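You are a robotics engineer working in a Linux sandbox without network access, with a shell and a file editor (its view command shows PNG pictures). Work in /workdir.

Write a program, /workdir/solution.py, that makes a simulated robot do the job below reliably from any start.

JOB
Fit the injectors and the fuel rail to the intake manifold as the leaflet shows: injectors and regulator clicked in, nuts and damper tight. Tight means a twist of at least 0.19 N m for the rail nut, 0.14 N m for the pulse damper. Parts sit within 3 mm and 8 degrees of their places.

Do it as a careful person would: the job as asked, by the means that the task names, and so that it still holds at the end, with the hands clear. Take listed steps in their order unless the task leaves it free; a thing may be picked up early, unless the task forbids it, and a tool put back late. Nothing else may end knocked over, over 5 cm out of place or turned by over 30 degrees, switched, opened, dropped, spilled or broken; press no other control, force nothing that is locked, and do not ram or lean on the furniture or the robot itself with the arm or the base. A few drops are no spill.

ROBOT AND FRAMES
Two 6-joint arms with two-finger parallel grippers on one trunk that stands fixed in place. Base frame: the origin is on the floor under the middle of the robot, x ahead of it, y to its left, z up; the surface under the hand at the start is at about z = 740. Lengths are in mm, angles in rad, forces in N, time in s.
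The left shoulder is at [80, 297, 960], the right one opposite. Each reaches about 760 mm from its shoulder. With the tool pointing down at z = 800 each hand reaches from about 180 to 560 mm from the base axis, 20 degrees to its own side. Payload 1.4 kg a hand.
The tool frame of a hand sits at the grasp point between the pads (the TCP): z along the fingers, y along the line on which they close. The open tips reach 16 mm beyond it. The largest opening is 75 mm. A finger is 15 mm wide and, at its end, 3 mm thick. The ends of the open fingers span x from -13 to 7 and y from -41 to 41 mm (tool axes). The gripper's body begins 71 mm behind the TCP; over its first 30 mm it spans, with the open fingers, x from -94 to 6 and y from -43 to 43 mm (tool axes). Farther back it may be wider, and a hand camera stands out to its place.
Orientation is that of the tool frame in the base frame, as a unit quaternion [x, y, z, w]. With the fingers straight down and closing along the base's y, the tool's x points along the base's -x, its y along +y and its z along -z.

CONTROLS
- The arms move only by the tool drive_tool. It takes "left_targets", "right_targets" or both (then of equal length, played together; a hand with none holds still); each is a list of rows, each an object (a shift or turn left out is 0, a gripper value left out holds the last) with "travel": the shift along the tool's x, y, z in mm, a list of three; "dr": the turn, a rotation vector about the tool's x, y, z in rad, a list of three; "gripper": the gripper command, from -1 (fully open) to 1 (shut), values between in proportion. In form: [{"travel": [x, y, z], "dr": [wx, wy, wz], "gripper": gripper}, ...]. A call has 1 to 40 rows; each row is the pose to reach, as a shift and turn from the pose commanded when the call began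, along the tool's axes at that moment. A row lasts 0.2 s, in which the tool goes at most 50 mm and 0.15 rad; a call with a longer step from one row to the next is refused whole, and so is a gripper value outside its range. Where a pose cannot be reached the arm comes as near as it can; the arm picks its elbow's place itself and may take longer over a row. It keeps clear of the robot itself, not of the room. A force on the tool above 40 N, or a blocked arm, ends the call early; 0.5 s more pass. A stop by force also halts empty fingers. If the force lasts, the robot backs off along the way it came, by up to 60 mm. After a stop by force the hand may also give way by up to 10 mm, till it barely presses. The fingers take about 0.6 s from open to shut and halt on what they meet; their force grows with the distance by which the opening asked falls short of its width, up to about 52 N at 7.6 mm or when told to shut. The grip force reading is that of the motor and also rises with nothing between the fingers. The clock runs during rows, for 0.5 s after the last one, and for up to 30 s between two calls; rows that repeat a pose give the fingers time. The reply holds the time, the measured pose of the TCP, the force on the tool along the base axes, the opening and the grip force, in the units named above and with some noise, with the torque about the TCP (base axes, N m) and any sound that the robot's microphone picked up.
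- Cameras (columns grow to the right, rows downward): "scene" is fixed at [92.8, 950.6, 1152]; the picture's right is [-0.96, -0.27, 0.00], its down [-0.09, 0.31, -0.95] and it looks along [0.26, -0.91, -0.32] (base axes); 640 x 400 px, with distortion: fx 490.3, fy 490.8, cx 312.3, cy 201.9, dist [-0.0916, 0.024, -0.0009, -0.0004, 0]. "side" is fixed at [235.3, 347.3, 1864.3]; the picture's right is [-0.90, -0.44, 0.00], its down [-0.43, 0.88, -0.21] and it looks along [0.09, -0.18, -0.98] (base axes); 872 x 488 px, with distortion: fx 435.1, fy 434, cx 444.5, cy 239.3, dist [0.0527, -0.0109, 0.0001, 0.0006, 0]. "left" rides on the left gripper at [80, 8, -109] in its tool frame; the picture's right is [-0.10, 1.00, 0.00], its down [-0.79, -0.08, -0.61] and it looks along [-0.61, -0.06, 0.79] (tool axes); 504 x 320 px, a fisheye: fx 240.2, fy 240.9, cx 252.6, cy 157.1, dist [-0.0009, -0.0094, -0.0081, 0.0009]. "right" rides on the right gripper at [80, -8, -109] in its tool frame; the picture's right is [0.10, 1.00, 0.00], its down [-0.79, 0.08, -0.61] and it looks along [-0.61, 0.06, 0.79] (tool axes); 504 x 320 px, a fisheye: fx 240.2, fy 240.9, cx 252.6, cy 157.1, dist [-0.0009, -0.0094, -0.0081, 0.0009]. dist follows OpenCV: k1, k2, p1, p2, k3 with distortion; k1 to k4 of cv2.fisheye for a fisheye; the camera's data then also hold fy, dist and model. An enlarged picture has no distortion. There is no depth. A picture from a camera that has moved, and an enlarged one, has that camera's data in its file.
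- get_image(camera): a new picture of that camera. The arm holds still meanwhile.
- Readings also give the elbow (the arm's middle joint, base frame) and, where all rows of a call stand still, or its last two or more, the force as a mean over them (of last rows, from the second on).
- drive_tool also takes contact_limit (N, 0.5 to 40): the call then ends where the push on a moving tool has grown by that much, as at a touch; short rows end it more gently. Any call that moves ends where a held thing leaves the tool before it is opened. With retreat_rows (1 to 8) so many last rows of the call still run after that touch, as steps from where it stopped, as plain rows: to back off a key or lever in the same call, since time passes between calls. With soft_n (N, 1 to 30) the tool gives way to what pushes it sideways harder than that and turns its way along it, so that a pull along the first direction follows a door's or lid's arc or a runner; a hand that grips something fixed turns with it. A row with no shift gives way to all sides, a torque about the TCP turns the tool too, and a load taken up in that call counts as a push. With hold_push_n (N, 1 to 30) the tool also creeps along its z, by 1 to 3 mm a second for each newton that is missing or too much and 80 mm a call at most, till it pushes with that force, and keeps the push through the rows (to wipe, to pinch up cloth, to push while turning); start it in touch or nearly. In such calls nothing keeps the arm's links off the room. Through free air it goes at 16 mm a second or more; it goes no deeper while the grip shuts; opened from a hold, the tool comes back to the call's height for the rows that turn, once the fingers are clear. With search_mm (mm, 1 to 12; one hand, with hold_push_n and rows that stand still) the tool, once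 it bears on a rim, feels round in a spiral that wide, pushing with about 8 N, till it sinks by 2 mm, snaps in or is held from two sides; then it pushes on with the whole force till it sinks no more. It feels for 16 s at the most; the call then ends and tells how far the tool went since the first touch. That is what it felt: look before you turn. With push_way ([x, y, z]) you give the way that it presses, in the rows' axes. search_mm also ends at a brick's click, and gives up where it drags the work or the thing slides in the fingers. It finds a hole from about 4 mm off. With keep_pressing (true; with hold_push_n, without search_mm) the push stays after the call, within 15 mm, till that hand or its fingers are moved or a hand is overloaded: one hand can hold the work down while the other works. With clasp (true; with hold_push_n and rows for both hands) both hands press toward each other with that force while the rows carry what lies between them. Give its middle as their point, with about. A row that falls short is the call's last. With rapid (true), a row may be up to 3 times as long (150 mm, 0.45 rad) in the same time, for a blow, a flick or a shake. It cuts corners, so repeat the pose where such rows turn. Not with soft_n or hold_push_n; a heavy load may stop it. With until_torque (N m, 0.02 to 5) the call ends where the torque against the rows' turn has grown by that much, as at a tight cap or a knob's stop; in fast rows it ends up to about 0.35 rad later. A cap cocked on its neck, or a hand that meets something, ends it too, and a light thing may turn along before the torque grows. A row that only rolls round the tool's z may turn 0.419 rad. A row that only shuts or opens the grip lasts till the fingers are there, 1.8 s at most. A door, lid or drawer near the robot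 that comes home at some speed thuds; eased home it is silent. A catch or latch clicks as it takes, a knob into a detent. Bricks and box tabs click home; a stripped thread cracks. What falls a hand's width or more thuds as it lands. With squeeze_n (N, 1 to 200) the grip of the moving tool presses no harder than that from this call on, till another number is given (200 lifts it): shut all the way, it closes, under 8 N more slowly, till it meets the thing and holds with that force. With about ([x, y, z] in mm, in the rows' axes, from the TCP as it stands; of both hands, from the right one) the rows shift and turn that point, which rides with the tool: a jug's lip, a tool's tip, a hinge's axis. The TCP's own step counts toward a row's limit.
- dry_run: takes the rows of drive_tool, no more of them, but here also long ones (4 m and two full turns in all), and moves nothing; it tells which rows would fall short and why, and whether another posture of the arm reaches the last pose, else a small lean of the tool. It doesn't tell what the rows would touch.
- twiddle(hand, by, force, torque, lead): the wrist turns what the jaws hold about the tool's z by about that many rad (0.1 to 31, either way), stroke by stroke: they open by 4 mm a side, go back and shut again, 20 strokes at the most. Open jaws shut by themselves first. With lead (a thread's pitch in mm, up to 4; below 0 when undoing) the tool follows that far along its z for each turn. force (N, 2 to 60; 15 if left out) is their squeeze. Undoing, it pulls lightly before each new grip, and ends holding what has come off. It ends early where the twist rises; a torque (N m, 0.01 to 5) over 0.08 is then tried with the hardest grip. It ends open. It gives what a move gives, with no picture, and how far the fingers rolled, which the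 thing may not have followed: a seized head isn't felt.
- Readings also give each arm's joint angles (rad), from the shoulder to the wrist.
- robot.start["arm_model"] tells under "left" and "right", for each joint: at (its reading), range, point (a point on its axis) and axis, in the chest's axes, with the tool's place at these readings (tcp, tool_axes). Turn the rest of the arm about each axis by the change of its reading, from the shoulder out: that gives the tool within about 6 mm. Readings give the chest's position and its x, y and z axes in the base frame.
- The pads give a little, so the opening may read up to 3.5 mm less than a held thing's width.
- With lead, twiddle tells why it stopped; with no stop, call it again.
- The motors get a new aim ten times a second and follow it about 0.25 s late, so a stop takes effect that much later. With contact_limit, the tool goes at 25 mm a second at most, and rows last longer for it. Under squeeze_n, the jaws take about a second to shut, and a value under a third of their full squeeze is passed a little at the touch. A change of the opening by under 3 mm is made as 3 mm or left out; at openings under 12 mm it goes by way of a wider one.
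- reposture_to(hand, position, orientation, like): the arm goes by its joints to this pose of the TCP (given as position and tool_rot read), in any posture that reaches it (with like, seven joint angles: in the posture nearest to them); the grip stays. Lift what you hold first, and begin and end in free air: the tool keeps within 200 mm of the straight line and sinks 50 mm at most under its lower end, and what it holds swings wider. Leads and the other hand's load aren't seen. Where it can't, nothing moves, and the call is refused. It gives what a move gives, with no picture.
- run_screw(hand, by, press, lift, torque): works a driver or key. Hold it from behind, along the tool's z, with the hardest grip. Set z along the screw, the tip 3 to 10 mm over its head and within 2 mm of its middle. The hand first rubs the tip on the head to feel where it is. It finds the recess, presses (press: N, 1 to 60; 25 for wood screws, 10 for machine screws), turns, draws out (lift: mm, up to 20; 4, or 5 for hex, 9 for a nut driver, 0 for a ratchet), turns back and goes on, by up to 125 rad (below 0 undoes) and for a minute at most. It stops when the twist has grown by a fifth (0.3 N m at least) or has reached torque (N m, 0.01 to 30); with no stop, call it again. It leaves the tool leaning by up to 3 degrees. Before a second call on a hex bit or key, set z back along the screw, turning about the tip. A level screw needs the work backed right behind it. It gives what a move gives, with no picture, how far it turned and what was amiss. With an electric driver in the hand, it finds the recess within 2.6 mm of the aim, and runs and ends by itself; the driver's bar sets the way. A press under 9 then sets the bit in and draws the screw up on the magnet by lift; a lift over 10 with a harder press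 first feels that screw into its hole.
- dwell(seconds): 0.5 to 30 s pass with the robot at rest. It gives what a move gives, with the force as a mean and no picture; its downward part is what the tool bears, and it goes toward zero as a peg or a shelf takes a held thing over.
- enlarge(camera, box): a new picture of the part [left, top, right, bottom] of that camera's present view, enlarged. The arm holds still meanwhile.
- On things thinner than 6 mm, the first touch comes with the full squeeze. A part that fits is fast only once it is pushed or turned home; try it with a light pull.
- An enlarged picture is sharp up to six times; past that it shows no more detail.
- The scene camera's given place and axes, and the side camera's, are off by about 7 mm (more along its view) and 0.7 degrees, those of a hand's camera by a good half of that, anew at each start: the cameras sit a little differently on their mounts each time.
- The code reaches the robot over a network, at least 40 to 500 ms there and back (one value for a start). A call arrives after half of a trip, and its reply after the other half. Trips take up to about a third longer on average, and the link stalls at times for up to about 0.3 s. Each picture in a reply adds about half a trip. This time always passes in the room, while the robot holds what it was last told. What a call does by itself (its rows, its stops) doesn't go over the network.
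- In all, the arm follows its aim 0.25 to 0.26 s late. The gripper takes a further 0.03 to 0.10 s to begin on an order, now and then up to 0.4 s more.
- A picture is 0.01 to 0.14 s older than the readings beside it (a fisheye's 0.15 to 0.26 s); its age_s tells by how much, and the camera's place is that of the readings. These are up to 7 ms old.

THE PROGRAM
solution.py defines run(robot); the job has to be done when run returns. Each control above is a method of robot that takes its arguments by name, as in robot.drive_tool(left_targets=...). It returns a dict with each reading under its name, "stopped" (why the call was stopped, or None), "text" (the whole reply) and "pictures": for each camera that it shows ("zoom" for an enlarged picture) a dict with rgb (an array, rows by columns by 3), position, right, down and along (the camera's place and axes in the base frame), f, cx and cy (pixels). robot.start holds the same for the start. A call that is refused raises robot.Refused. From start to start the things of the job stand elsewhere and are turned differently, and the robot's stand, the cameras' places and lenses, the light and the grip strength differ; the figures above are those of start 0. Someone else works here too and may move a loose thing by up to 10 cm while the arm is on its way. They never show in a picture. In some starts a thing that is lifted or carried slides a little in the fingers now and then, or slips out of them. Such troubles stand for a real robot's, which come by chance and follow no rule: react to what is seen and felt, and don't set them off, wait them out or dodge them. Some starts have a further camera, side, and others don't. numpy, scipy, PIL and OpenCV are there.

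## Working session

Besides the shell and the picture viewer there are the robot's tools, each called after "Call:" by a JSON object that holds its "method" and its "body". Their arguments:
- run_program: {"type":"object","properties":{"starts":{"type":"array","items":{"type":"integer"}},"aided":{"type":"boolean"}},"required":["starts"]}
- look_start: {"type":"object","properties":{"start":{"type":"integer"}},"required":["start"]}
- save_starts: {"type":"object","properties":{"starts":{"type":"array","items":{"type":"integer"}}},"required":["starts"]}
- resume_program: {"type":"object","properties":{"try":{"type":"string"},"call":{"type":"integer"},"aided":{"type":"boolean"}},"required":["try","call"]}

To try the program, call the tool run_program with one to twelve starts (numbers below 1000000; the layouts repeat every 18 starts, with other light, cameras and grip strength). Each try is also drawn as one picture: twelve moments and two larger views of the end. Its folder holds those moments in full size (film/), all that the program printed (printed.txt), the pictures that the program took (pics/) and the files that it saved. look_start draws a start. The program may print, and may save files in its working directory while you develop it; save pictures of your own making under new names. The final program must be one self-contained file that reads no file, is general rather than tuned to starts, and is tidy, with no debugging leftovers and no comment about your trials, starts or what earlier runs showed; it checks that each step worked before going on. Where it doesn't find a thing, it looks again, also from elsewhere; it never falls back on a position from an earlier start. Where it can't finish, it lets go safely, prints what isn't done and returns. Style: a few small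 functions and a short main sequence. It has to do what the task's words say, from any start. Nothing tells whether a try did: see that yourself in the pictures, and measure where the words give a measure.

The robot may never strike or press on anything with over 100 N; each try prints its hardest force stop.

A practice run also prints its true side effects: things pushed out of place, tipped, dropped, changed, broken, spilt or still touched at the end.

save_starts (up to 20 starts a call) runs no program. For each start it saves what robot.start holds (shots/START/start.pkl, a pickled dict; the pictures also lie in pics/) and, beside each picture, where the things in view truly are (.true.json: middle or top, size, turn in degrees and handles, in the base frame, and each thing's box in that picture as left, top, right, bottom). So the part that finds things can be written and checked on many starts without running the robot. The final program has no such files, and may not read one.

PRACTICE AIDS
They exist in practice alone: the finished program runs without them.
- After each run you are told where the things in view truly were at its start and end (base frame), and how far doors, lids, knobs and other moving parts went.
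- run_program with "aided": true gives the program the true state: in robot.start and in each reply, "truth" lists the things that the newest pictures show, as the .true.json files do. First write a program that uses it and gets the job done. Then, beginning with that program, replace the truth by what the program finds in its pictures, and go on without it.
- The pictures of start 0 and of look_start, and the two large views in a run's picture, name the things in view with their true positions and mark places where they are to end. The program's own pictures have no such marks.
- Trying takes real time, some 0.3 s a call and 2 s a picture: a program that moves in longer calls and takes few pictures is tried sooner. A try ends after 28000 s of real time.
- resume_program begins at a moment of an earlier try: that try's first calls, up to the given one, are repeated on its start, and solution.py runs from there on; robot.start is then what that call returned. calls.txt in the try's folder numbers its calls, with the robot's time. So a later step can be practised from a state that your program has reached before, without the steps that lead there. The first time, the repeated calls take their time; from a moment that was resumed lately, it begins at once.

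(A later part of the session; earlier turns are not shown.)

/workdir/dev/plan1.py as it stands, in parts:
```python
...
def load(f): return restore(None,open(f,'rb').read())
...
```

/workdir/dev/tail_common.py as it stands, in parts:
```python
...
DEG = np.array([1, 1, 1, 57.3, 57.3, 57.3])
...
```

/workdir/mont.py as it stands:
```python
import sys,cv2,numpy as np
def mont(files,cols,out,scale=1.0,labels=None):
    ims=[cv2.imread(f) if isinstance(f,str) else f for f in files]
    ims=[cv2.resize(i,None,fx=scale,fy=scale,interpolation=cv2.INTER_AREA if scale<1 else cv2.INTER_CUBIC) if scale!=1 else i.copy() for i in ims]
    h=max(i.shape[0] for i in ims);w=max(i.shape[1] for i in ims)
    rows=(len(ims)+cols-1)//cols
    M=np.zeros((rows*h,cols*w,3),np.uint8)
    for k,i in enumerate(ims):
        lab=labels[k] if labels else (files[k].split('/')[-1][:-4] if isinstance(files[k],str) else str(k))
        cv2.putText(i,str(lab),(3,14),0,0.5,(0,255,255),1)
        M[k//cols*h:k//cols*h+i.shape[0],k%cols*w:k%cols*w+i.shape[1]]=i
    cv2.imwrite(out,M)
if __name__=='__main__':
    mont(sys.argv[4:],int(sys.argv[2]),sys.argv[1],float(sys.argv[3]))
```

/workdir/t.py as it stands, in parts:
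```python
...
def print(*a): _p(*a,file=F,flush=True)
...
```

```bash
cd /workdir && cut -c1-190 runs/013_start0/log.txt | grep -v -E "look|locate"| head -52; python3 mont.py /tmp/a.png 6 0.6 $(ls runs/013_start0/ov/* | grep -v look| head -18)
```

```text
[ 129     3] grip left seal h13 t0.00 [ 25.5 299.8  24.4] z[-0.01 -0.    1.  ] x[-1.   -0.   -0.01]
[ 143    11]     gripped left tcp [ 24.1 301.4  40. ] F [-0.2  0.2 -0.2] M [-0.02 -0.02 -0.06] gap 20.8 
[ 146    13]   hold left 0.77 [-0.3  1.6 -1.   0.5 -0.2  2. ] gap 20.8
[ 155    24]   hold left 0.67 [ 0.1 -0.6  1.  -0.3 -0.3  0.1] gap 20.8
[ 162    29]   hold left 0.64 [ 0.4 -0.3  0.6  0.3 -0.3 -0.2] gap 20.8
[ 164    31]     lined left tcp [ 0.6 44.6 60.9] F [ 2.  -2.3 -1.1] M [0.   0.03 0.  ] gap 20.8 load [ 0.  44.2 48.5] z[0. 0. 1.] x[-0.71  0.71 -0.  ]
[ 165    32]     h2 left tcp [ 1.2 43.7 58.2] F [-1.5  1.2  2.9] M [ 0.01 -0.02  0.04] gap 20.8 load [ 0.7 43.3 45.8] z[-0.  0.  1.] x[-0.71  0.71 -0.01]
[ 166    32]     h0 left tcp [ 1.3 44.5 54.7] F [ 0.9 -1.2  3.8] M [ 0.02  0.06 -0.03] gap 20.8 load [ 0.8 44.2 42.3] z[-0. -0.  1.] x[-0.71  0.71  0.  ]
[ 170    35]   see 0.7170412835744521 [-0.3 42.9 43.2] z[ 0.01 -0.01  1.  ] x[-0.71  0.71  0.01]
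[ 170    35]     truth injector seal [([427.0, 391.0, 772.0], -90.0, 0), ([452.0, 359.0, 772.0], -90.0, 0), ([428.0, 327.0, 772.0], -90.0, 0), ([426.0, 44.0, 789.0], -135.0, 0)]
[ 175    37]     over left tcp [ 0.2 42.6 65.7] F [-2.6  2.2  0.4] M [-0.02  0.01 -0.01] gap 11.9 
[ 176    38]     pushed left tcp [-0.2 43.  57.7] F [-3.9  1.  14.8] M [0.07 0.11 0.01] gap 11.9 
[ 180    40]   see 0.7318169258859679 [-0.1 43.  42.6] z[0.02 0.   1.  ] x[-0.71  0.71  0.01]
[ 180    41]     truth injector seal [([427.0, 391.0, 772.0], -90.0, 0), ([452.0, 359.0, 772.0], -90.0, 0), ([428.0, 327.0, 772.0], -90.0, 0), ([426.0, 44.0, 789.0], -135.0, 0)]
[ 181    44] grip left seal h13 t0.00 [ 24.4 363.6  24.7] z[-0.01 -0.01  1.  ] x[-1.   -0.   -0.01]
[ 195    51]     gripped left tcp [ 12.3 362.1  35. ] F [-2.3  0.  -0.2] M [0.04 0.01 0.01] gap 20.0 
[ 198    53]   hold left 0.71 [-0.3  0.2 -1.8  0.8  1.4  0.2] gap 20.0
[ 209    67]   hold left 0.55 [-0.1  0.  -0.2 -0.3  0.2  0. ] gap 20.0
[ 218    74]   hold left 0.55 [-0.2  3.3 -5.   2.3 -0.2 -0.2] gap 20.0
[ 223    77]     lined left tcp [ -2.3 130.3  69.5] F [ 0.5 -0.9  0. ] M [0.01 0.02 0.01] gap 20.0 load [ -0.5 132.3  49.4] z[-0.  0.  1.] x[ 0.71 -0.71  0.  ]
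[ 224    78]     h2 left tcp [ -1.5 129.7  65. ] F [-1.5  0.3  0.6] M [0.01 0.02 0.04] gap 20.0 load [  0.3 131.7  44.9] z[-0.  0.  1.] x[ 0.71 -0.71  0.  ]
[ 225    79]     h0 left tcp [ -1.9 130.3  61.4] F [ 1.  -0.7  0.5] M [-0.01  0.04  0.01] gap 20.0 load [ -0.3 132.4  41.4] z[ 0.01 -0.    1.  ] x[ 0.71 -0.71 -0.01]
[ 229    81]   see 0.3556669583606103 [  1.4 137.   38.5] z[ 0.03 -0.32  0.95] x[ 0.71 -0.66 -0.24]
[ 229    81]     truth injector seal [([427.0, 391.0, 772.0], -90.0, 0), ([428.0, 131.0, 793.0], 51.0, 31), ([428.0, 327.0, 772.0], -90.0, 0), ([426.0, 44.0, 789.0], -135.0, 0)]
[ 231    85] grip left seal h13 t0.00 [  0.4 396.1  24.8] z[-0.03 -0.02  1.  ] x[-1.    0.02 -0.03]
[ 246    93]     gripped left tcp [-15.8 393.4  34.2] F [-1.1 -0.5  0.4] M [-0.02  0.02  0.  ] gap 20.8 
[ 249    96]   hold left 0.79 [-1.  -0.5 -1.  -0.5  0.5 -0.7] gap 20.8
[ 251   102] Traceback (most recent call last):
  File "solution.py", line 1656, in run
    try: body(bench)
         ~~~~^^^^^^^
  File "solution.py", line 1664, in body
    line_up(arm,seat,5);st(arm,'lined');save(b,'lined')
    ~~~~~~~^^^^^^^^^^^^
  File "solution.py", line 1524, in line_up
    move(watcher, post)
    ~~~~^^^^^^^^^^^^^^^
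  File "solution.py", line 790, in move
    raise Trouble(f"the {arm.side} arm finds no free way")
<run_path>.Trouble: the right arm finds no free way
```

View /tmp/a.png

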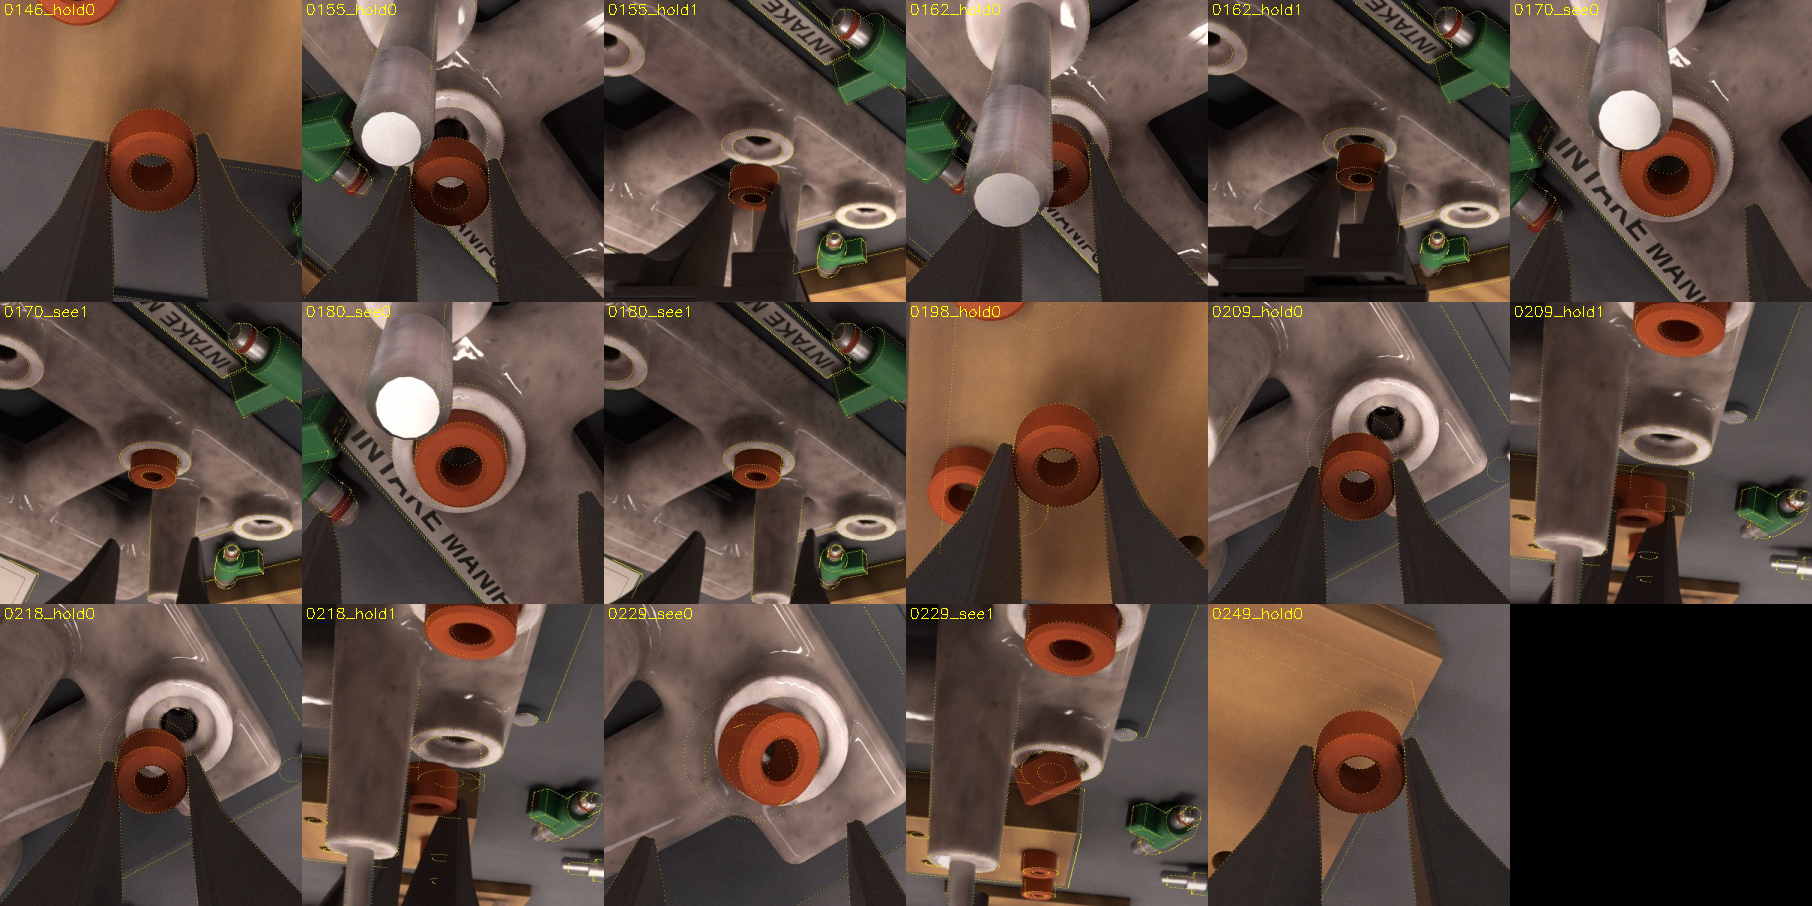

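```bash
cd /workdir && cut -c1-150 runs/013_start0/log.txt | grep -E "look|locate"; cd dev; cat > k3.py <<'EOF'
from plan1 import *
for f in ['/workdir/runs/011_start0/st/0129_survey.pkl']+sorted(glob.glob('/workdir/runs/013_start0/st/*')):
    b=load(f)
    for a in b.arms: print(f[-14:],a.side,(a.error.reshape(4,6)*DEG).ravel().round(1))
print((np.sqrt(np.diag(a.doubt)).reshape(4,6)*DEG).ravel().round(2))
EOF
python3 k3.py
```

```text
[ 134     7]   look left seal 0.81 moved [-1.2 -0.5  2.1] [ 24.3 299.3  26.6] z[-0.  0.  1.] x[-1.  0. -0.]
[ 140    10]   look left seal 0.81 moved [-0.1  1.4  0.2] [ 24.2 300.6  26.8] z[-0.  0.  1.] x[-1.  0. -0.]
[ 151    20]   locate right 0.71 [ 0.8  0.9 -0.2]
[ 154    23]   locate left 0.64 [-2.1 -1.6  0.3]
[ 161    28]   locate left 0.62 [-2.1  0.1 -0.6]
[ 185    47]   look left seal 0.13 moved [-12.1   0.8  -3.4] [ 12.1 364.6  21.3] z[ 0.02 -0.03  1.  ] x[-1.   -0.    0.02]
[ 192    49]   look left seal 0.80 moved [-1.  -1.6  0.5] [ 11.1 363.   21.8] z[ 0.02 -0.02  1.  ] x[-1.   -0.01  0.02]
[ 205    63]   locate right 0.67 [-0.   1.6 -1.3]
[ 208    66]   locate left 0.40 [-0.1  0.7 -0.6]
[ 217    73]   locate left 0.38 [-0.6  0.6 -0.3]
[ 235    88]   look left seal 0.13 moved [-14.4  -1.2   4.2] [-14.6 394.6  29. ] z[0.06 0.03 1.  ] x[-1.    0.02  0.06]
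[ 242    91]   look left seal 0.33 moved [-2.8 -1.8 -8.3] [-17.2 393.1  20.8] z[ 0.02 -0.01  1.  ] x[-1.    0.02  0.02]
129_survey.pkl left [ 0.   0.   3.4  1.2  0.  -0.3 -0.   0.   0.   2.2 -3.   1.9 -0.2  0.1 -0.   0.5 -0.3  0.   0.   0.   0.   0.  -0.   0. ]
129_survey.pkl right [ 7.3 -1.7  2.4 -0.2  0.5  0.1  0.   0.   0.   3.7 -0.8  2.7 -1.5  0.   0.3 -0.4 -0.6  0.   0.  -0.  -0.   0.  -0.   0. ]
0164_lined.pkl left [-5.8 -7.9  8.3 -0.2  0.8  0.8 -0.   0.   0.   0.9 -4.4  3.2  0.  -0.2  0.8  0.7 -0.2 -0.1  0.4  0.9  0.4 -0.   0.2  0.3]
0164_lined.pkl right [ 7.4 -1.3  2.7 -0.1  0.6  0.1  0.   0.   0.   3.8 -0.7  2.8 -1.5  0.   0.5 -0.4 -0.5  0.  -0.2  0.2  0.3  0.1  0.3  0.1]
0223_lined.pkl left [-5.8 -7.9  8.3 -0.2  0.8  0.8 -0.   0.   0.   0.9 -4.4  3.2  0.  -0.2  0.8  0.7 -0.2 -0.1  0.   0.   0.  -0.   0.   0. ]
0223_lined.pkl right [ 5.4  0.5  2.6 -0.2  0.9 -0.1 -0.  -0.   0.   3.7 -0.5  2.5 -1.5 -0.2  0.8 -0.5 -0.4  0.   0.1  0.1  1.2  0.2  0.3 -0.1]
t/0251_end.pkl left [-5.8 -7.9  8.3 -0.2  0.8  0.8 -0.   0.   0.   0.9 -4.4  3.2  0.  -0.2  0.8  0.7 -0.2 -0.1  0.   0.   0.  -0.   0.   0. ]
t/0251_end.pkl right [ 5.4  0.5  2.6 -0.2  0.9 -0.1 -0.  -0.   0.   3.7 -0.5  2.5 -1.5 -0.2  0.8 -0.5 -0.4  0.   0.   0.   0.   0.   0.  -0. ]
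[1.69 1.78 2.64 0.4  0.44 0.71 0.01 0.01 0.01 0.45 0.27 0.47 0.77 0.71 1.1  0.16 0.14 0.39 1.2  1.2  1.2  0.23 0.23 0.23]
```

```bash
cd /workdir && python3 mont.py /tmp/a.png 3 1.25 runs/013_start0/ov/{0155_hold0,0162_hold0,0162_hold1,0170_see0,0209_hold1}.jpg runs/012_start0/ov/0199_hold.jpg
```

```text
(no output)
```

View /tmp/a.png

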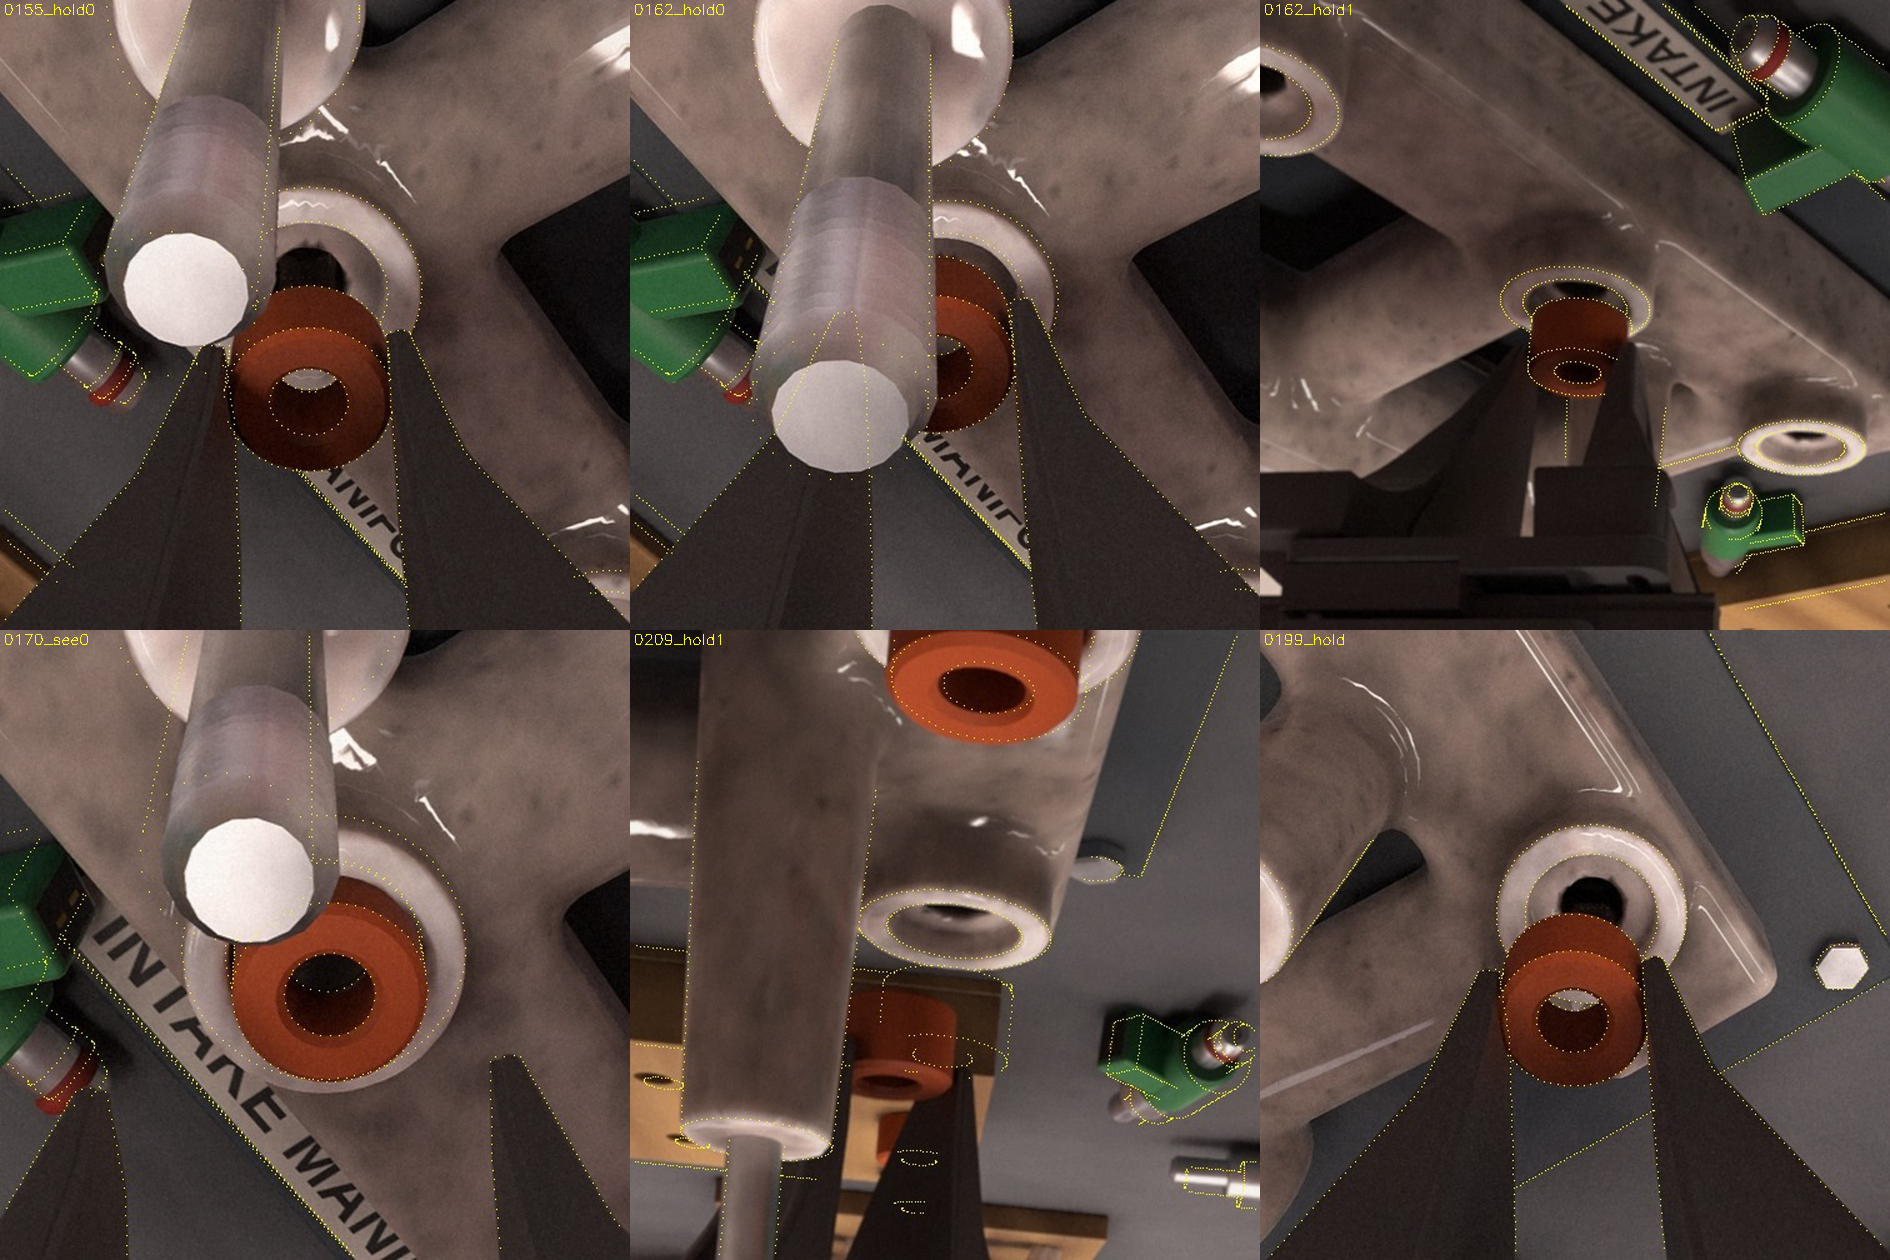

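```bash
cd /workdir; wc -l src/*.py dev/*.py; cat src/a_geometry.py src/b_models.py
```

```text
   247 src/a_geometry.py
   148 src/b_models.py
   125 src/c_view.py
   166 src/d_arm.py
   137 src/e_routes.py
   109 src/f_sight.py
   168 src/g_find.py
   181 src/h_survey.py
   150 src/i_plan.py
   129 src/j_handle.py
    23 dev/c1.py
    26 dev/dimfit.py
    17 dev/e1.py
    12 dev/ed.py
    26 dev/f1.py
    31 dev/g1.py
    32 dev/k1.py
    27 dev/k2.py
     5 dev/k3.py
    28 dev/lib.py
    26 dev/m1.py
    53 dev/m2.py
    45 dev/m3.py
    24 dev/p1.py
    19 dev/p2.py
    39 dev/p3.py
    35 dev/plan1.py
     8 dev/prof.py
    13 dev/q1.py
    47 dev/run_survey.py
    15 dev/t1.py
    15 dev/t_survey.py
    66 dev/tail_common.py
    31 dev/trace.py
     9 dev/v1.py
  2232 total
"""Fits seals, injectors, spacers, fuel rail, nuts, regulator and damper to the intake manifold.

Lengths are in mm, angles in rad, and poses are 4 x 4 matrices in the base frame.
"""
import contextlib
import functools
import itertools

import cv2
import numpy as np
from scipy import ndimage
from scipy.spatial import ConvexHull
from scipy.spatial.transform import Rotation

# ---------------------------------------------------------------- geometry

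X, Y, Z = np.eye(3)
norm = np.linalg.norm


def unit(v):
    v = np.asarray(v, float)
    return v / np.maximum(norm(v, axis=-1, keepdims=True), 1e-9)


def turn(vector):
    return cv2.Rodrigues(np.asarray(vector, float))[0]


def turns(axis, angles):
    """Turns about one axis, by each of the angles."""
    cross, a = np.cross(np.eye(3), axis), np.asarray(angles)[..., None, None]
    return np.eye(3) + np.sin(a) * cross + (1 - np.cos(a)) * (cross @ cross)


def turn_vector(rot):
    return Rotation.from_matrix(rot[..., :3, :3]).as_rotvec()


def pose(place=(0, 0, 0), rot=np.eye(3)):
    out = np.zeros(np.broadcast_shapes(np.shape(place)[:-1], np.shape(rot)[:-2]) + (4, 4))
    out[..., :3, :3], out[..., :3, 3], out[..., 3, 3] = rot, place, 1
    return out


def upright(place, yaw=0.0):
    return pose(place, turn(Z * yaw))


def inverse(t):
    return np.linalg.inv(t)


def apply(t, points):
    """The points, carried by a pose or by each of many."""
    shift = t[:3, 3] if t.ndim == 2 else t[..., None, :3, 3]
    return np.asarray(points, float) @ np.swapaxes(t[..., :3, :3], -1, -2) + shift


def shifted(t, shift):
    return pose(t[..., :3, 3] + shift, t[..., :3, :3])


def turned(t, vector, point):
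    """The pose t, turned about a point of the frame that it is given in."""
    rot = turn(vector)
    return pose(point + rot @ (t[:3, 3] - point), rot @ t[:3, :3])


def nudged(t, step):
    """The pose t, shifted and turned along its own axes."""
    return t @ pose(step[:3], turn(step[3:]))


def difference(a, b):
    """The shift and turn along a's axes that lead to b."""
    d = inverse(a) @ b
    return np.concatenate([d[..., :3, 3], turn_vector(d)], -1)


def frame(place, z_axis, x_hint):
    z_axis = unit(z_axis)
    x_axis = unit(x_hint - z_axis * (z_axis @ x_hint))
    return pose(place, np.c_[x_axis, np.cross(z_axis, x_axis), z_axis])


def angle(a, b):
    return float(np.arccos(np.clip(unit(a) @ unit(b), -1, 1)))


def wrap(a, period=2 * np.pi):
    return (a + period / 2) % period - period / 2


def yaw_of(t):
    return float(np.arctan2(t[1, 0], t[0, 0]))


def spaced(length, step):
    count = max(1, int(length / step))
    return (np.arange(count) + 0.5) / count


def grid(*axes):
    return np.stack(np.meshgrid(*axes, indexing="ij"), -1).reshape(-1, len(axes))


class Tube:
    """A cylinder or cone along the z of its own frame, with an optional bore."""

    def __init__(self, z0, z1, r0, r1=None, bore=0.0, at=np.eye(4), colour=None, edges="01s"):
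        self.z0, self.z1, self.r0, self.r1 = z0, z1, r0, r0 if r1 is None else r1
        self.bore, self.at, self.back, self.colour, self.edges = bore, at, inverse(at), colour, edges
        r = max(self.r0, self.r1)
        self.corners = apply(at, grid([-r, r], [-r, r], [z0, z1]))
        self.middle, self.reach = self.corners.mean(0), np.hypot((z1 - z0) / 2, r)

    def distance(self, points):
        p = apply(self.back, points)
        r, z = np.hypot(p[..., 0], p[..., 1]), p[..., 2]
        side = r - self.r0 - (self.r1 - self.r0) * np.clip((z - self.z0) / (self.z1 - self.z0), 0, 1)
        if self.bore:
            side = np.maximum(side, self.bore - r)
        end = np.maximum(self.z0 - z, z - self.z1)
        return np.minimum(np.maximum(side, end), 0) + np.hypot(np.maximum(side, 0), np.maximum(end, 0))

    def outline(self, eye, step):
        """Points and tangents of the rims (edges 0 and 1) and of the sides as the eye sees them (s)."""
        points, tangents = [np.zeros((0, 3))], [np.zeros((0, 3))]
        for key, z, outer in (("0", self.z0, self.r0), ("1", self.z1, self.r1)):
            for r in (outer, self.bore):
                if r and key in self.edges:
                    a = 2 * np.pi * spaced(max(2 * np.pi * round(r), 12 * step), step)
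                    points.append(np.c_[r * np.cos(a), r * np.sin(a), np.full(len(a), z)])
                    tangents.append(np.c_[-np.sin(a), np.cos(a), 0 * a])
        e = apply(self.back, eye)
        level = self.r0 + (self.r1 - self.r0) * (e[2] - self.z0) / (self.z1 - self.z0)
        if "s" in self.edges and abs(level) < np.hypot(e[0], e[1]):
            for sign in (-1, 1):
                a = np.arctan2(e[1], e[0]) + sign * np.arccos(level / np.hypot(e[0], e[1]))
                out = np.array([np.cos(a), np.sin(a), 0])
                p, q = out * self.r0 + Z * self.z0, out * self.r1 + Z * self.z1
                s = spaced(round(self.z1 - self.z0), step)[:, None]
                points.append(p + s * (q - p))
                tangents.append(unit(q - p) + 0 * s)
        return apply(self.at, np.vstack(points)), np.vstack(tangents) @ self.at[:3, :3].T


class Box:
    """A box between two corners in its own frame."""

    def __init__(self, low, high, at=np.eye(4), colour=None, edges="xyz"):
        self.half = (np.array(high, float) - low) / 2
        self.at = at @ pose(low + self.half)
        self.back, self.colour, self.edges = inverse(self.at), colour, edges
        self.corners = apply(self.at, grid(*np.c_[-self.half, self.half]))
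        self.middle, self.reach = self.at[:3, 3], norm(self.half)

    def distance(self, points):
        d = np.abs(apply(self.back, points)) - self.half
        return np.minimum(d.max(-1), 0) + norm(np.maximum(d, 0), axis=-1)

    def outline(self, eye, step):
        """Points and tangents of the edges along the named axes."""
        points, tangents = [np.zeros((0, 3))], [np.zeros((0, 3))]
        for k in ["xyz".index(key) for key in self.edges]:
            s = 2 * spaced(round(2 * self.half[k]), step) - 1
            for a, b in itertools.product((-1, 1), repeat=2):
                points.append(np.roll(np.c_[s, a + 0 * s, b + 0 * s], k, axis=1) * self.half)
                tangents.append(np.tile(np.eye(3)[k], (len(s), 1)))
        return apply(self.at, np.vstack(points)), np.vstack(tangents) @ self.at[:3, :3].T


class Hull:
    """The convex solid round some corners; its edges are the given pairs of them."""

    def __init__(self, corners, edges=(), colour=None):
        self.corners, self.edges, self.colour = np.array(corners, float), list(edges), colour
        self.planes = np.unique(ConvexHull(self.corners).equations.round(6), axis=0)
        self.middle = (self.corners.min(0) + self.corners.max(0)) / 2
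        self.reach = norm(self.corners - self.middle, axis=1).max()

    def distance(self, points):
        return (points @ self.planes[:, :3].T + self.planes[:, 3]).max(-1)

    def outline(self, eye, step):
        points, tangents = [np.zeros((0, 3))], [np.zeros((0, 3))]
        for p, q in (self.corners[list(pair)] for pair in self.edges):
            s = spaced(round(norm(q - p)), step)[:, None]
            points.append(p + s * (q - p))
            tangents.append(unit(q - p) + 0 * s)
        return np.vstack(points), np.vstack(tangents)


def hexagon(z0, z1, flats, colour=None):
    """A hexagonal prism with two of its corners on the x axis."""
    corners = [turn(Z * k * np.pi / 3) @ [flats / 3 ** 0.5, 0, z] for z in (z0, z1) for k in range(6)]
    return Hull(corners, [e for k in range(6) for e in ((k, k + 6), (k + 6, (k + 1) % 6 + 6))], colour)


class Shape(list):
    """The solids that a thing is made of."""

    def __init__(self, *solids):
        super().__init__(solids)
        self.boxes = np.array([[solid.corners.min(0), solid.corners.max(0)] for solid in solids])
        self.low, self.high = self.boxes[:, 0].min(0), self.boxes[:, 1].max(0)
        self.middle, self.reach = (self.low + self.high) / 2, norm(self.high - self.low) / 2

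    def distance(self, points, limit=1e3):
        """How far the points lie outside, up to a limit."""
        out = np.full(len(points), float(limit))
        for solid, (low, high) in zip(self, self.boxes):
            near = np.flatnonzero(((points > low - limit) & (points < high + limit)).all(1))
            if len(near):
                out[near] = np.minimum(out[near], solid.distance(points[near]))
        return out

    def skin(self, step):
        """Points on the surface, about a step apart."""
        points = grid(*[np.linspace(a - 1, b + 1, int((b - a) / step) + 2) for a, b in zip(self.low, self.high)])
        points = points[np.abs(self.distance(points)) < 0.6 * step]
        for _ in range(4):
            away = np.transpose([self.distance(points + e) - self.distance(points - e) for e in np.eye(3) * 0.05])
            points = points - unit(away) * self.distance(points)[:, None]
        return points

    def hides(self, points, eye):
        """Which of the points the shape hides from the eye; both are given in its frame."""
        out = np.zeros(len(points), bool)
        rays, length = unit(eye - points), norm(eye - points, axis=1)
        for solid in [self] + self:
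            along = ((solid.middle - points) * rays).sum(1)
            miss = norm(points + along[:, None] * rays - solid.middle, axis=1)
            live = np.flatnonzero(~out & (miss < solid.reach) & (along > -solid.reach) & (along < length + solid.reach))
            if solid is self:
                if not len(live):
                    break
                continue
            gone = np.maximum(along[live] - solid.reach, 0.8)
            while len(live):
                d = solid.distance(points[live] + gone[:, None] * rays[live])
                out[live[d < -0.15]] = True
                gone = gone + np.maximum(d, 0.7 + 0.03 * np.minimum(gone, 50))
                keep = (d >= -0.15) & (gone < np.minimum(along[live] + solid.reach, length[live]))
                live, gone = live[keep], gone[keep]
        return out


# ---------------------------------------------------------------- the things, as solids

TABLE = 740.0
TO_X, TO_Y, DOWN = pose(rot=turn(Y * np.pi / 2)), pose(rot=turn(-X * np.pi / 2)), turn(Y * np.pi)
PORTS = np.array([[0, y, 0] for y in (132.0, 44.0, -44.0, -132.0)])
STUDS = np.array([[26, y, 0] for y in (88.0, -88.0)])
SOCKET, NIPPLE = np.array([0, -161.0, 0]), np.array([0, 161.0, 0])
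PORT_FLOOR, PORT_TOP, BOSS_TOP, STUD_TOP, BOARD_TOP = 37.5, 47.0, 97.0, 148.0, 26.0
PINCH = np.array([1.0, 0, 10.0])


@functools.lru_cache(maxsize=None)
def fingers(gap):
    tip = [[7, 0, 15.5], [7, 2.75, 15.5], [9.6, 6.7, -16], [7, 0, -16], [-5, 0, 15.5], [-5, 2.75, 15.5],
           [-23.4, 0.2, -8], [-15, 5.7, -16]]
    blade = [[7, 0, -16], [9.6, 6.7, -16], [12.6, 19.7, -52], [7, 2.2, -52], [-23.4, 0.2, -8], [-41.6, 1.6, -28],
             [-50, 8, -52], [-50, 12, -52]]
    root = [[-41, 2, -29], [-41, 7, -30], [-93, 3, -51], [-93, 16, -52], [-93, 3, -63], [-93, 22, -63], [7, 3, -63],
            [10, 23, -63], [7, 3, -52], [10, 20, -52]]
    pieces = (tip, [(0, 1), (1, 2), (0, 4), (4, 6)]), (blade, [(1, 2), (4, 5)]), (root, [])
    return Shape(*[Hull((corners + Y * (gap / 2 + 0.2)) * [1, side, 1], edges)
                   for corners, edges in pieces for side in (1, -1)], Box([-95, -44, -88], [12, 44, -63], edges=""))


HAND_BODY = Shape(Tube(-195, -88, 29, at=pose([-43, 0, 0])), Box([-126, -29, -205], [-70, 29, -150]),
                  Box([-20, -9, -124], [80, 9, -116]), Box([75, -19, -133], [101, 19, -107]))
STAND = Shape(Box([-70, -432, 700], [170, 432, 865]), Tube(865, 1900, 45, at=pose([0, 0, 0])))


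class Kind:
    """What is known of a kind of thing.

    It is gripped across its spine's z at one of the stations (height, width), from one of so many sides.
    Twins are the turns that leave it as it is; rests are the poses in which it lies on a level.
    """

    def __init__(self, name, *solids, stations=(), sides=1, spine=np.eye(4), twins=(np.eye(4),), rests=(np.eye(4),),
                 squeeze=200):
        self.name, self.shape, self.squeeze = name, Shape(*solids), squeeze
        self.stations, self.sides, self.spine = stations, sides, spine
        self.twins, self.rests = np.array(twins), rests
        self.colour = next((solid.colour for solid in solids if solid.colour), None)

    def paint(self):
        """Some points within the parts that have the kind's colour."""
        painted = Shape(*[solid for solid in self.shape if solid.colour])
        points = np.random.default_rng(0).uniform(painted.low, painted.high, (4000, 3))
        return points[painted.distance(points) < 0][:50]

    def skin(self):
        return self.shape.skin(np.clip(self.shape.reach / 7, 4, 12))


def spun(count):
    return pose(rot=turns(Z, np.arange(count) * 2 * np.pi / count))


def either_way_up(height):
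    return np.concatenate([spun(24), spun(24) @ pose(Z * height, DOWN)])


def lying(height, slope=0.0, roll=0.0):
    """The pose of a thing whose z points along x and rises by the slope."""
    return pose(Z * height, turn(Y * (np.pi / 2 - slope)) @ turn(Z * roll))


MANIFOLD = Kind(
    "manifold",
    Box([-40, -196, 0], [148, 196, 5], edges="xy"), Box([-39.5, -60.4, 5], [-23.7, 60.4, 5.3], edges="xy"),
    Box([-21, -169, 5], [21, 169, 37], edges=""), Tube(-182, 150, 30, at=pose([112, 0, 37.6]) @ TO_Y, edges=""),
    *[Tube(PORT_FLOOR, PORT_TOP, 16.5, bore=11.5, at=pose(p), edges="1") for p in PORTS],
    *[Tube(0, 95, 15, at=frame(p + Z * 21, [100, -0.12 * p[1], 15], Z), edges="") for p in PORTS],
    *[Tube(45, BOSS_TOP, 12.5, 10.5, at=pose(p), edges="1s") for p in STUDS],
    *[Tube(BOSS_TOP, STUD_TOP, 3.8, at=pose(p), edges="1s") for p in STUDS],
    *[Tube(5, 9.5, 5.5, at=pose([x, y, 0]), edges="1") for x in (-29, 137) for y in (-185, 185)])
SEAL_BOARD = Kind(
    "seal board", Box([-105, -65, 0], [105, 65, BOARD_TOP], colour="wood"),
    *[Tube(20, BOARD_TOP, 5.5, at=pose([x, y, 0]), edges="1") for x in (-10, 62) for y in (-32, 32)])
FITTINGS_BOARD = Kind(
    "fittings board", Box([-105, -75, 0], [105, 75, BOARD_TOP], colour="wood"),
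    Tube(20, BOARD_TOP, 5.5, at=pose([70, 43, 0]), edges="1"))
RAIL_REST = Kind("rail rest", Box([-24, -110, 0], [24, 110, 8], colour="wood"),
                 *[Box([-20, y - 18, 8], [20, y + 18, 28], colour="wood") for y in (-88, 88)], twins=spun(2))
LEAFLET = Kind("leaflet", Box([0, -215, 0], [2, 215, 305], at=pose(rot=turn(Y * 0.45)), colour="white", edges="yz"))
DRIVER = Kind("nut driver", Tube(0, 30, 8, edges=""), Tube(30, 106, 14, colour="yellow", edges="1s"), twins=spun(24))
SEAL = Kind(
    "seal", Tube(0.8, 12.2, 11, bore=5.1, colour="orange"), Tube(0, 13, 10.2, bore=5.9, edges=""),
    stations=[(13, 22), (10, 22)], twins=either_way_up(13), rests=[np.eye(4), lying(11)], squeeze=6)
SPACER = Kind(
    "spacer", Tube(0, 34, 9.3, bore=5.1, colour="black"),
    stations=[(27, 18.6), (19, 18.6)], twins=either_way_up(34), rests=[np.eye(4), lying(9.3)])
NUT = Kind(
    "nut", Tube(0, 1.2, 8.5, colour="gold", edges="1"), hexagon(1.2, 10, 13, "gold"), Tube(9, 10, 4.15, edges="1"),
    stations=[(10.5, 13)], twins=spun(6), rests=[np.eye(4), pose(Z * 10, DOWN), lying(8.3, -0.22, np.pi / 6)])
DAMPER = Kind(
    "damper", hexagon(0, 10, 19), Tube(10, 25, 15.6), Tube(25, 26.4, 15.6, 14.2, bore=8, colour="silver", edges=""),
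    Tube(26, 30, 7.9, edges="1s"),
    stations=[(21, 31.2)], twins=spun(24), rests=[np.eye(4), pose(Z * 30, DOWN), lying(15.6)])
INJECTOR = Kind(
    "injector", Tube(0, 1.2, 3.3, 4.4, edges="0"), Tube(1.2, 19.7, 4.4, edges="s"), Tube(19.7, 34.2, 8.1, edges="0s"),
    Tube(34.2, 62.8, 10, colour="green"), Tube(62.8, 72.3, 5.2, edges="s"), Tube(72.3, 75.8, 5.5),
    Tube(75.8, 80, 5.2, 3.5, edges="1s"),
    Box([-5.6, -7.6, 0], [5.6, 7.6, 26.5], at=pose(Z * 43.3, turn(-Y * 1.14)), colour="green"),
    stations=[(27, 16.2), (40, 20), (56, 20), (72, 11)], sides=16,
    rests=[lying(10, 0, side * 1.47) for side in (1, -1)])
REGULATOR = Kind(
    "regulator", Tube(0, 1, 3.9, 4.9, edges="0"), Tube(1, 10.2, 4.9, colour="gold", edges="s"),
    Tube(10.2, 12.75, 12.8, 15.2, edges="01s"), Tube(12.75, 21.1, 15.2, colour="gold", edges="s"),
    Tube(21.1, 25, 17.5, colour="gold"), Tube(25, 40.5, 14.2, colour="gold", edges="1s"),
    Tube(40.5, 43, 14.2, 11.4, edges="1s"), Tube(10, 32.5, 2.4, at=pose(Z * 36.4) @ TO_X, colour="gold", edges="1s"),
    stations=[(23, 35), (35, 28.4)], sides=16,
    rests=[lying(23, -0.23, roll) for roll in np.linspace(1.2, 2 * np.pi - 1.2, 9)] + [pose(Z * 43, DOWN)])
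RAIL = Kind(
    "rail", Box([-10, -180, 14], [10, 180, 33], colour="red"),
    *[Box(p + [-16, -13, 28], p + [13, 13, 33], colour="red") for p in STUDS],
    *[Tube(28, 33, 4.7, at=pose(p), edges="1") for p in STUDS],
    *[Tube(0, 14, 9.5, at=pose(p), colour="red", edges="0s") for p in PORTS],
    Tube(33, 45, 9.8, bore=5.5, at=pose(SOCKET), edges="1s"),
    Tube(33, 37.5, 9, at=pose(NIPPLE), edges="1s"), Tube(37.5, 47, 4.7, at=pose(NIPPLE), edges=""),
    stations=[(y, 20) for y in (0, -18, 18)], sides=4, spine=pose(Z * 23.5) @ TO_Y,
    rests=[pose(Z * 14), np.eye(4), pose(Z * 10, turn(-Y * np.pi / 2))])


class Thing:
    """A thing in the room. While an arm holds it, hold is its pose in that tool's frame."""

    def __init__(self, kind, at):
        self.kind, self.shape, self.rest = kind, kind.shape, at
        self.arm, self.hold, self.fitted = None, None, False

    @property
    def at(self):
        return self.arm.at @ self.hold if self.arm else self.rest

    @property
    def middle(self):
        return apply(self.at, self.shape.middle)

    def put(self, at):
        """Takes note that the thing is seen at a pose."""
        if self.arm:
            self.arm.at = at @ inverse(self.hold)
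        else:
            self.rest = at
```

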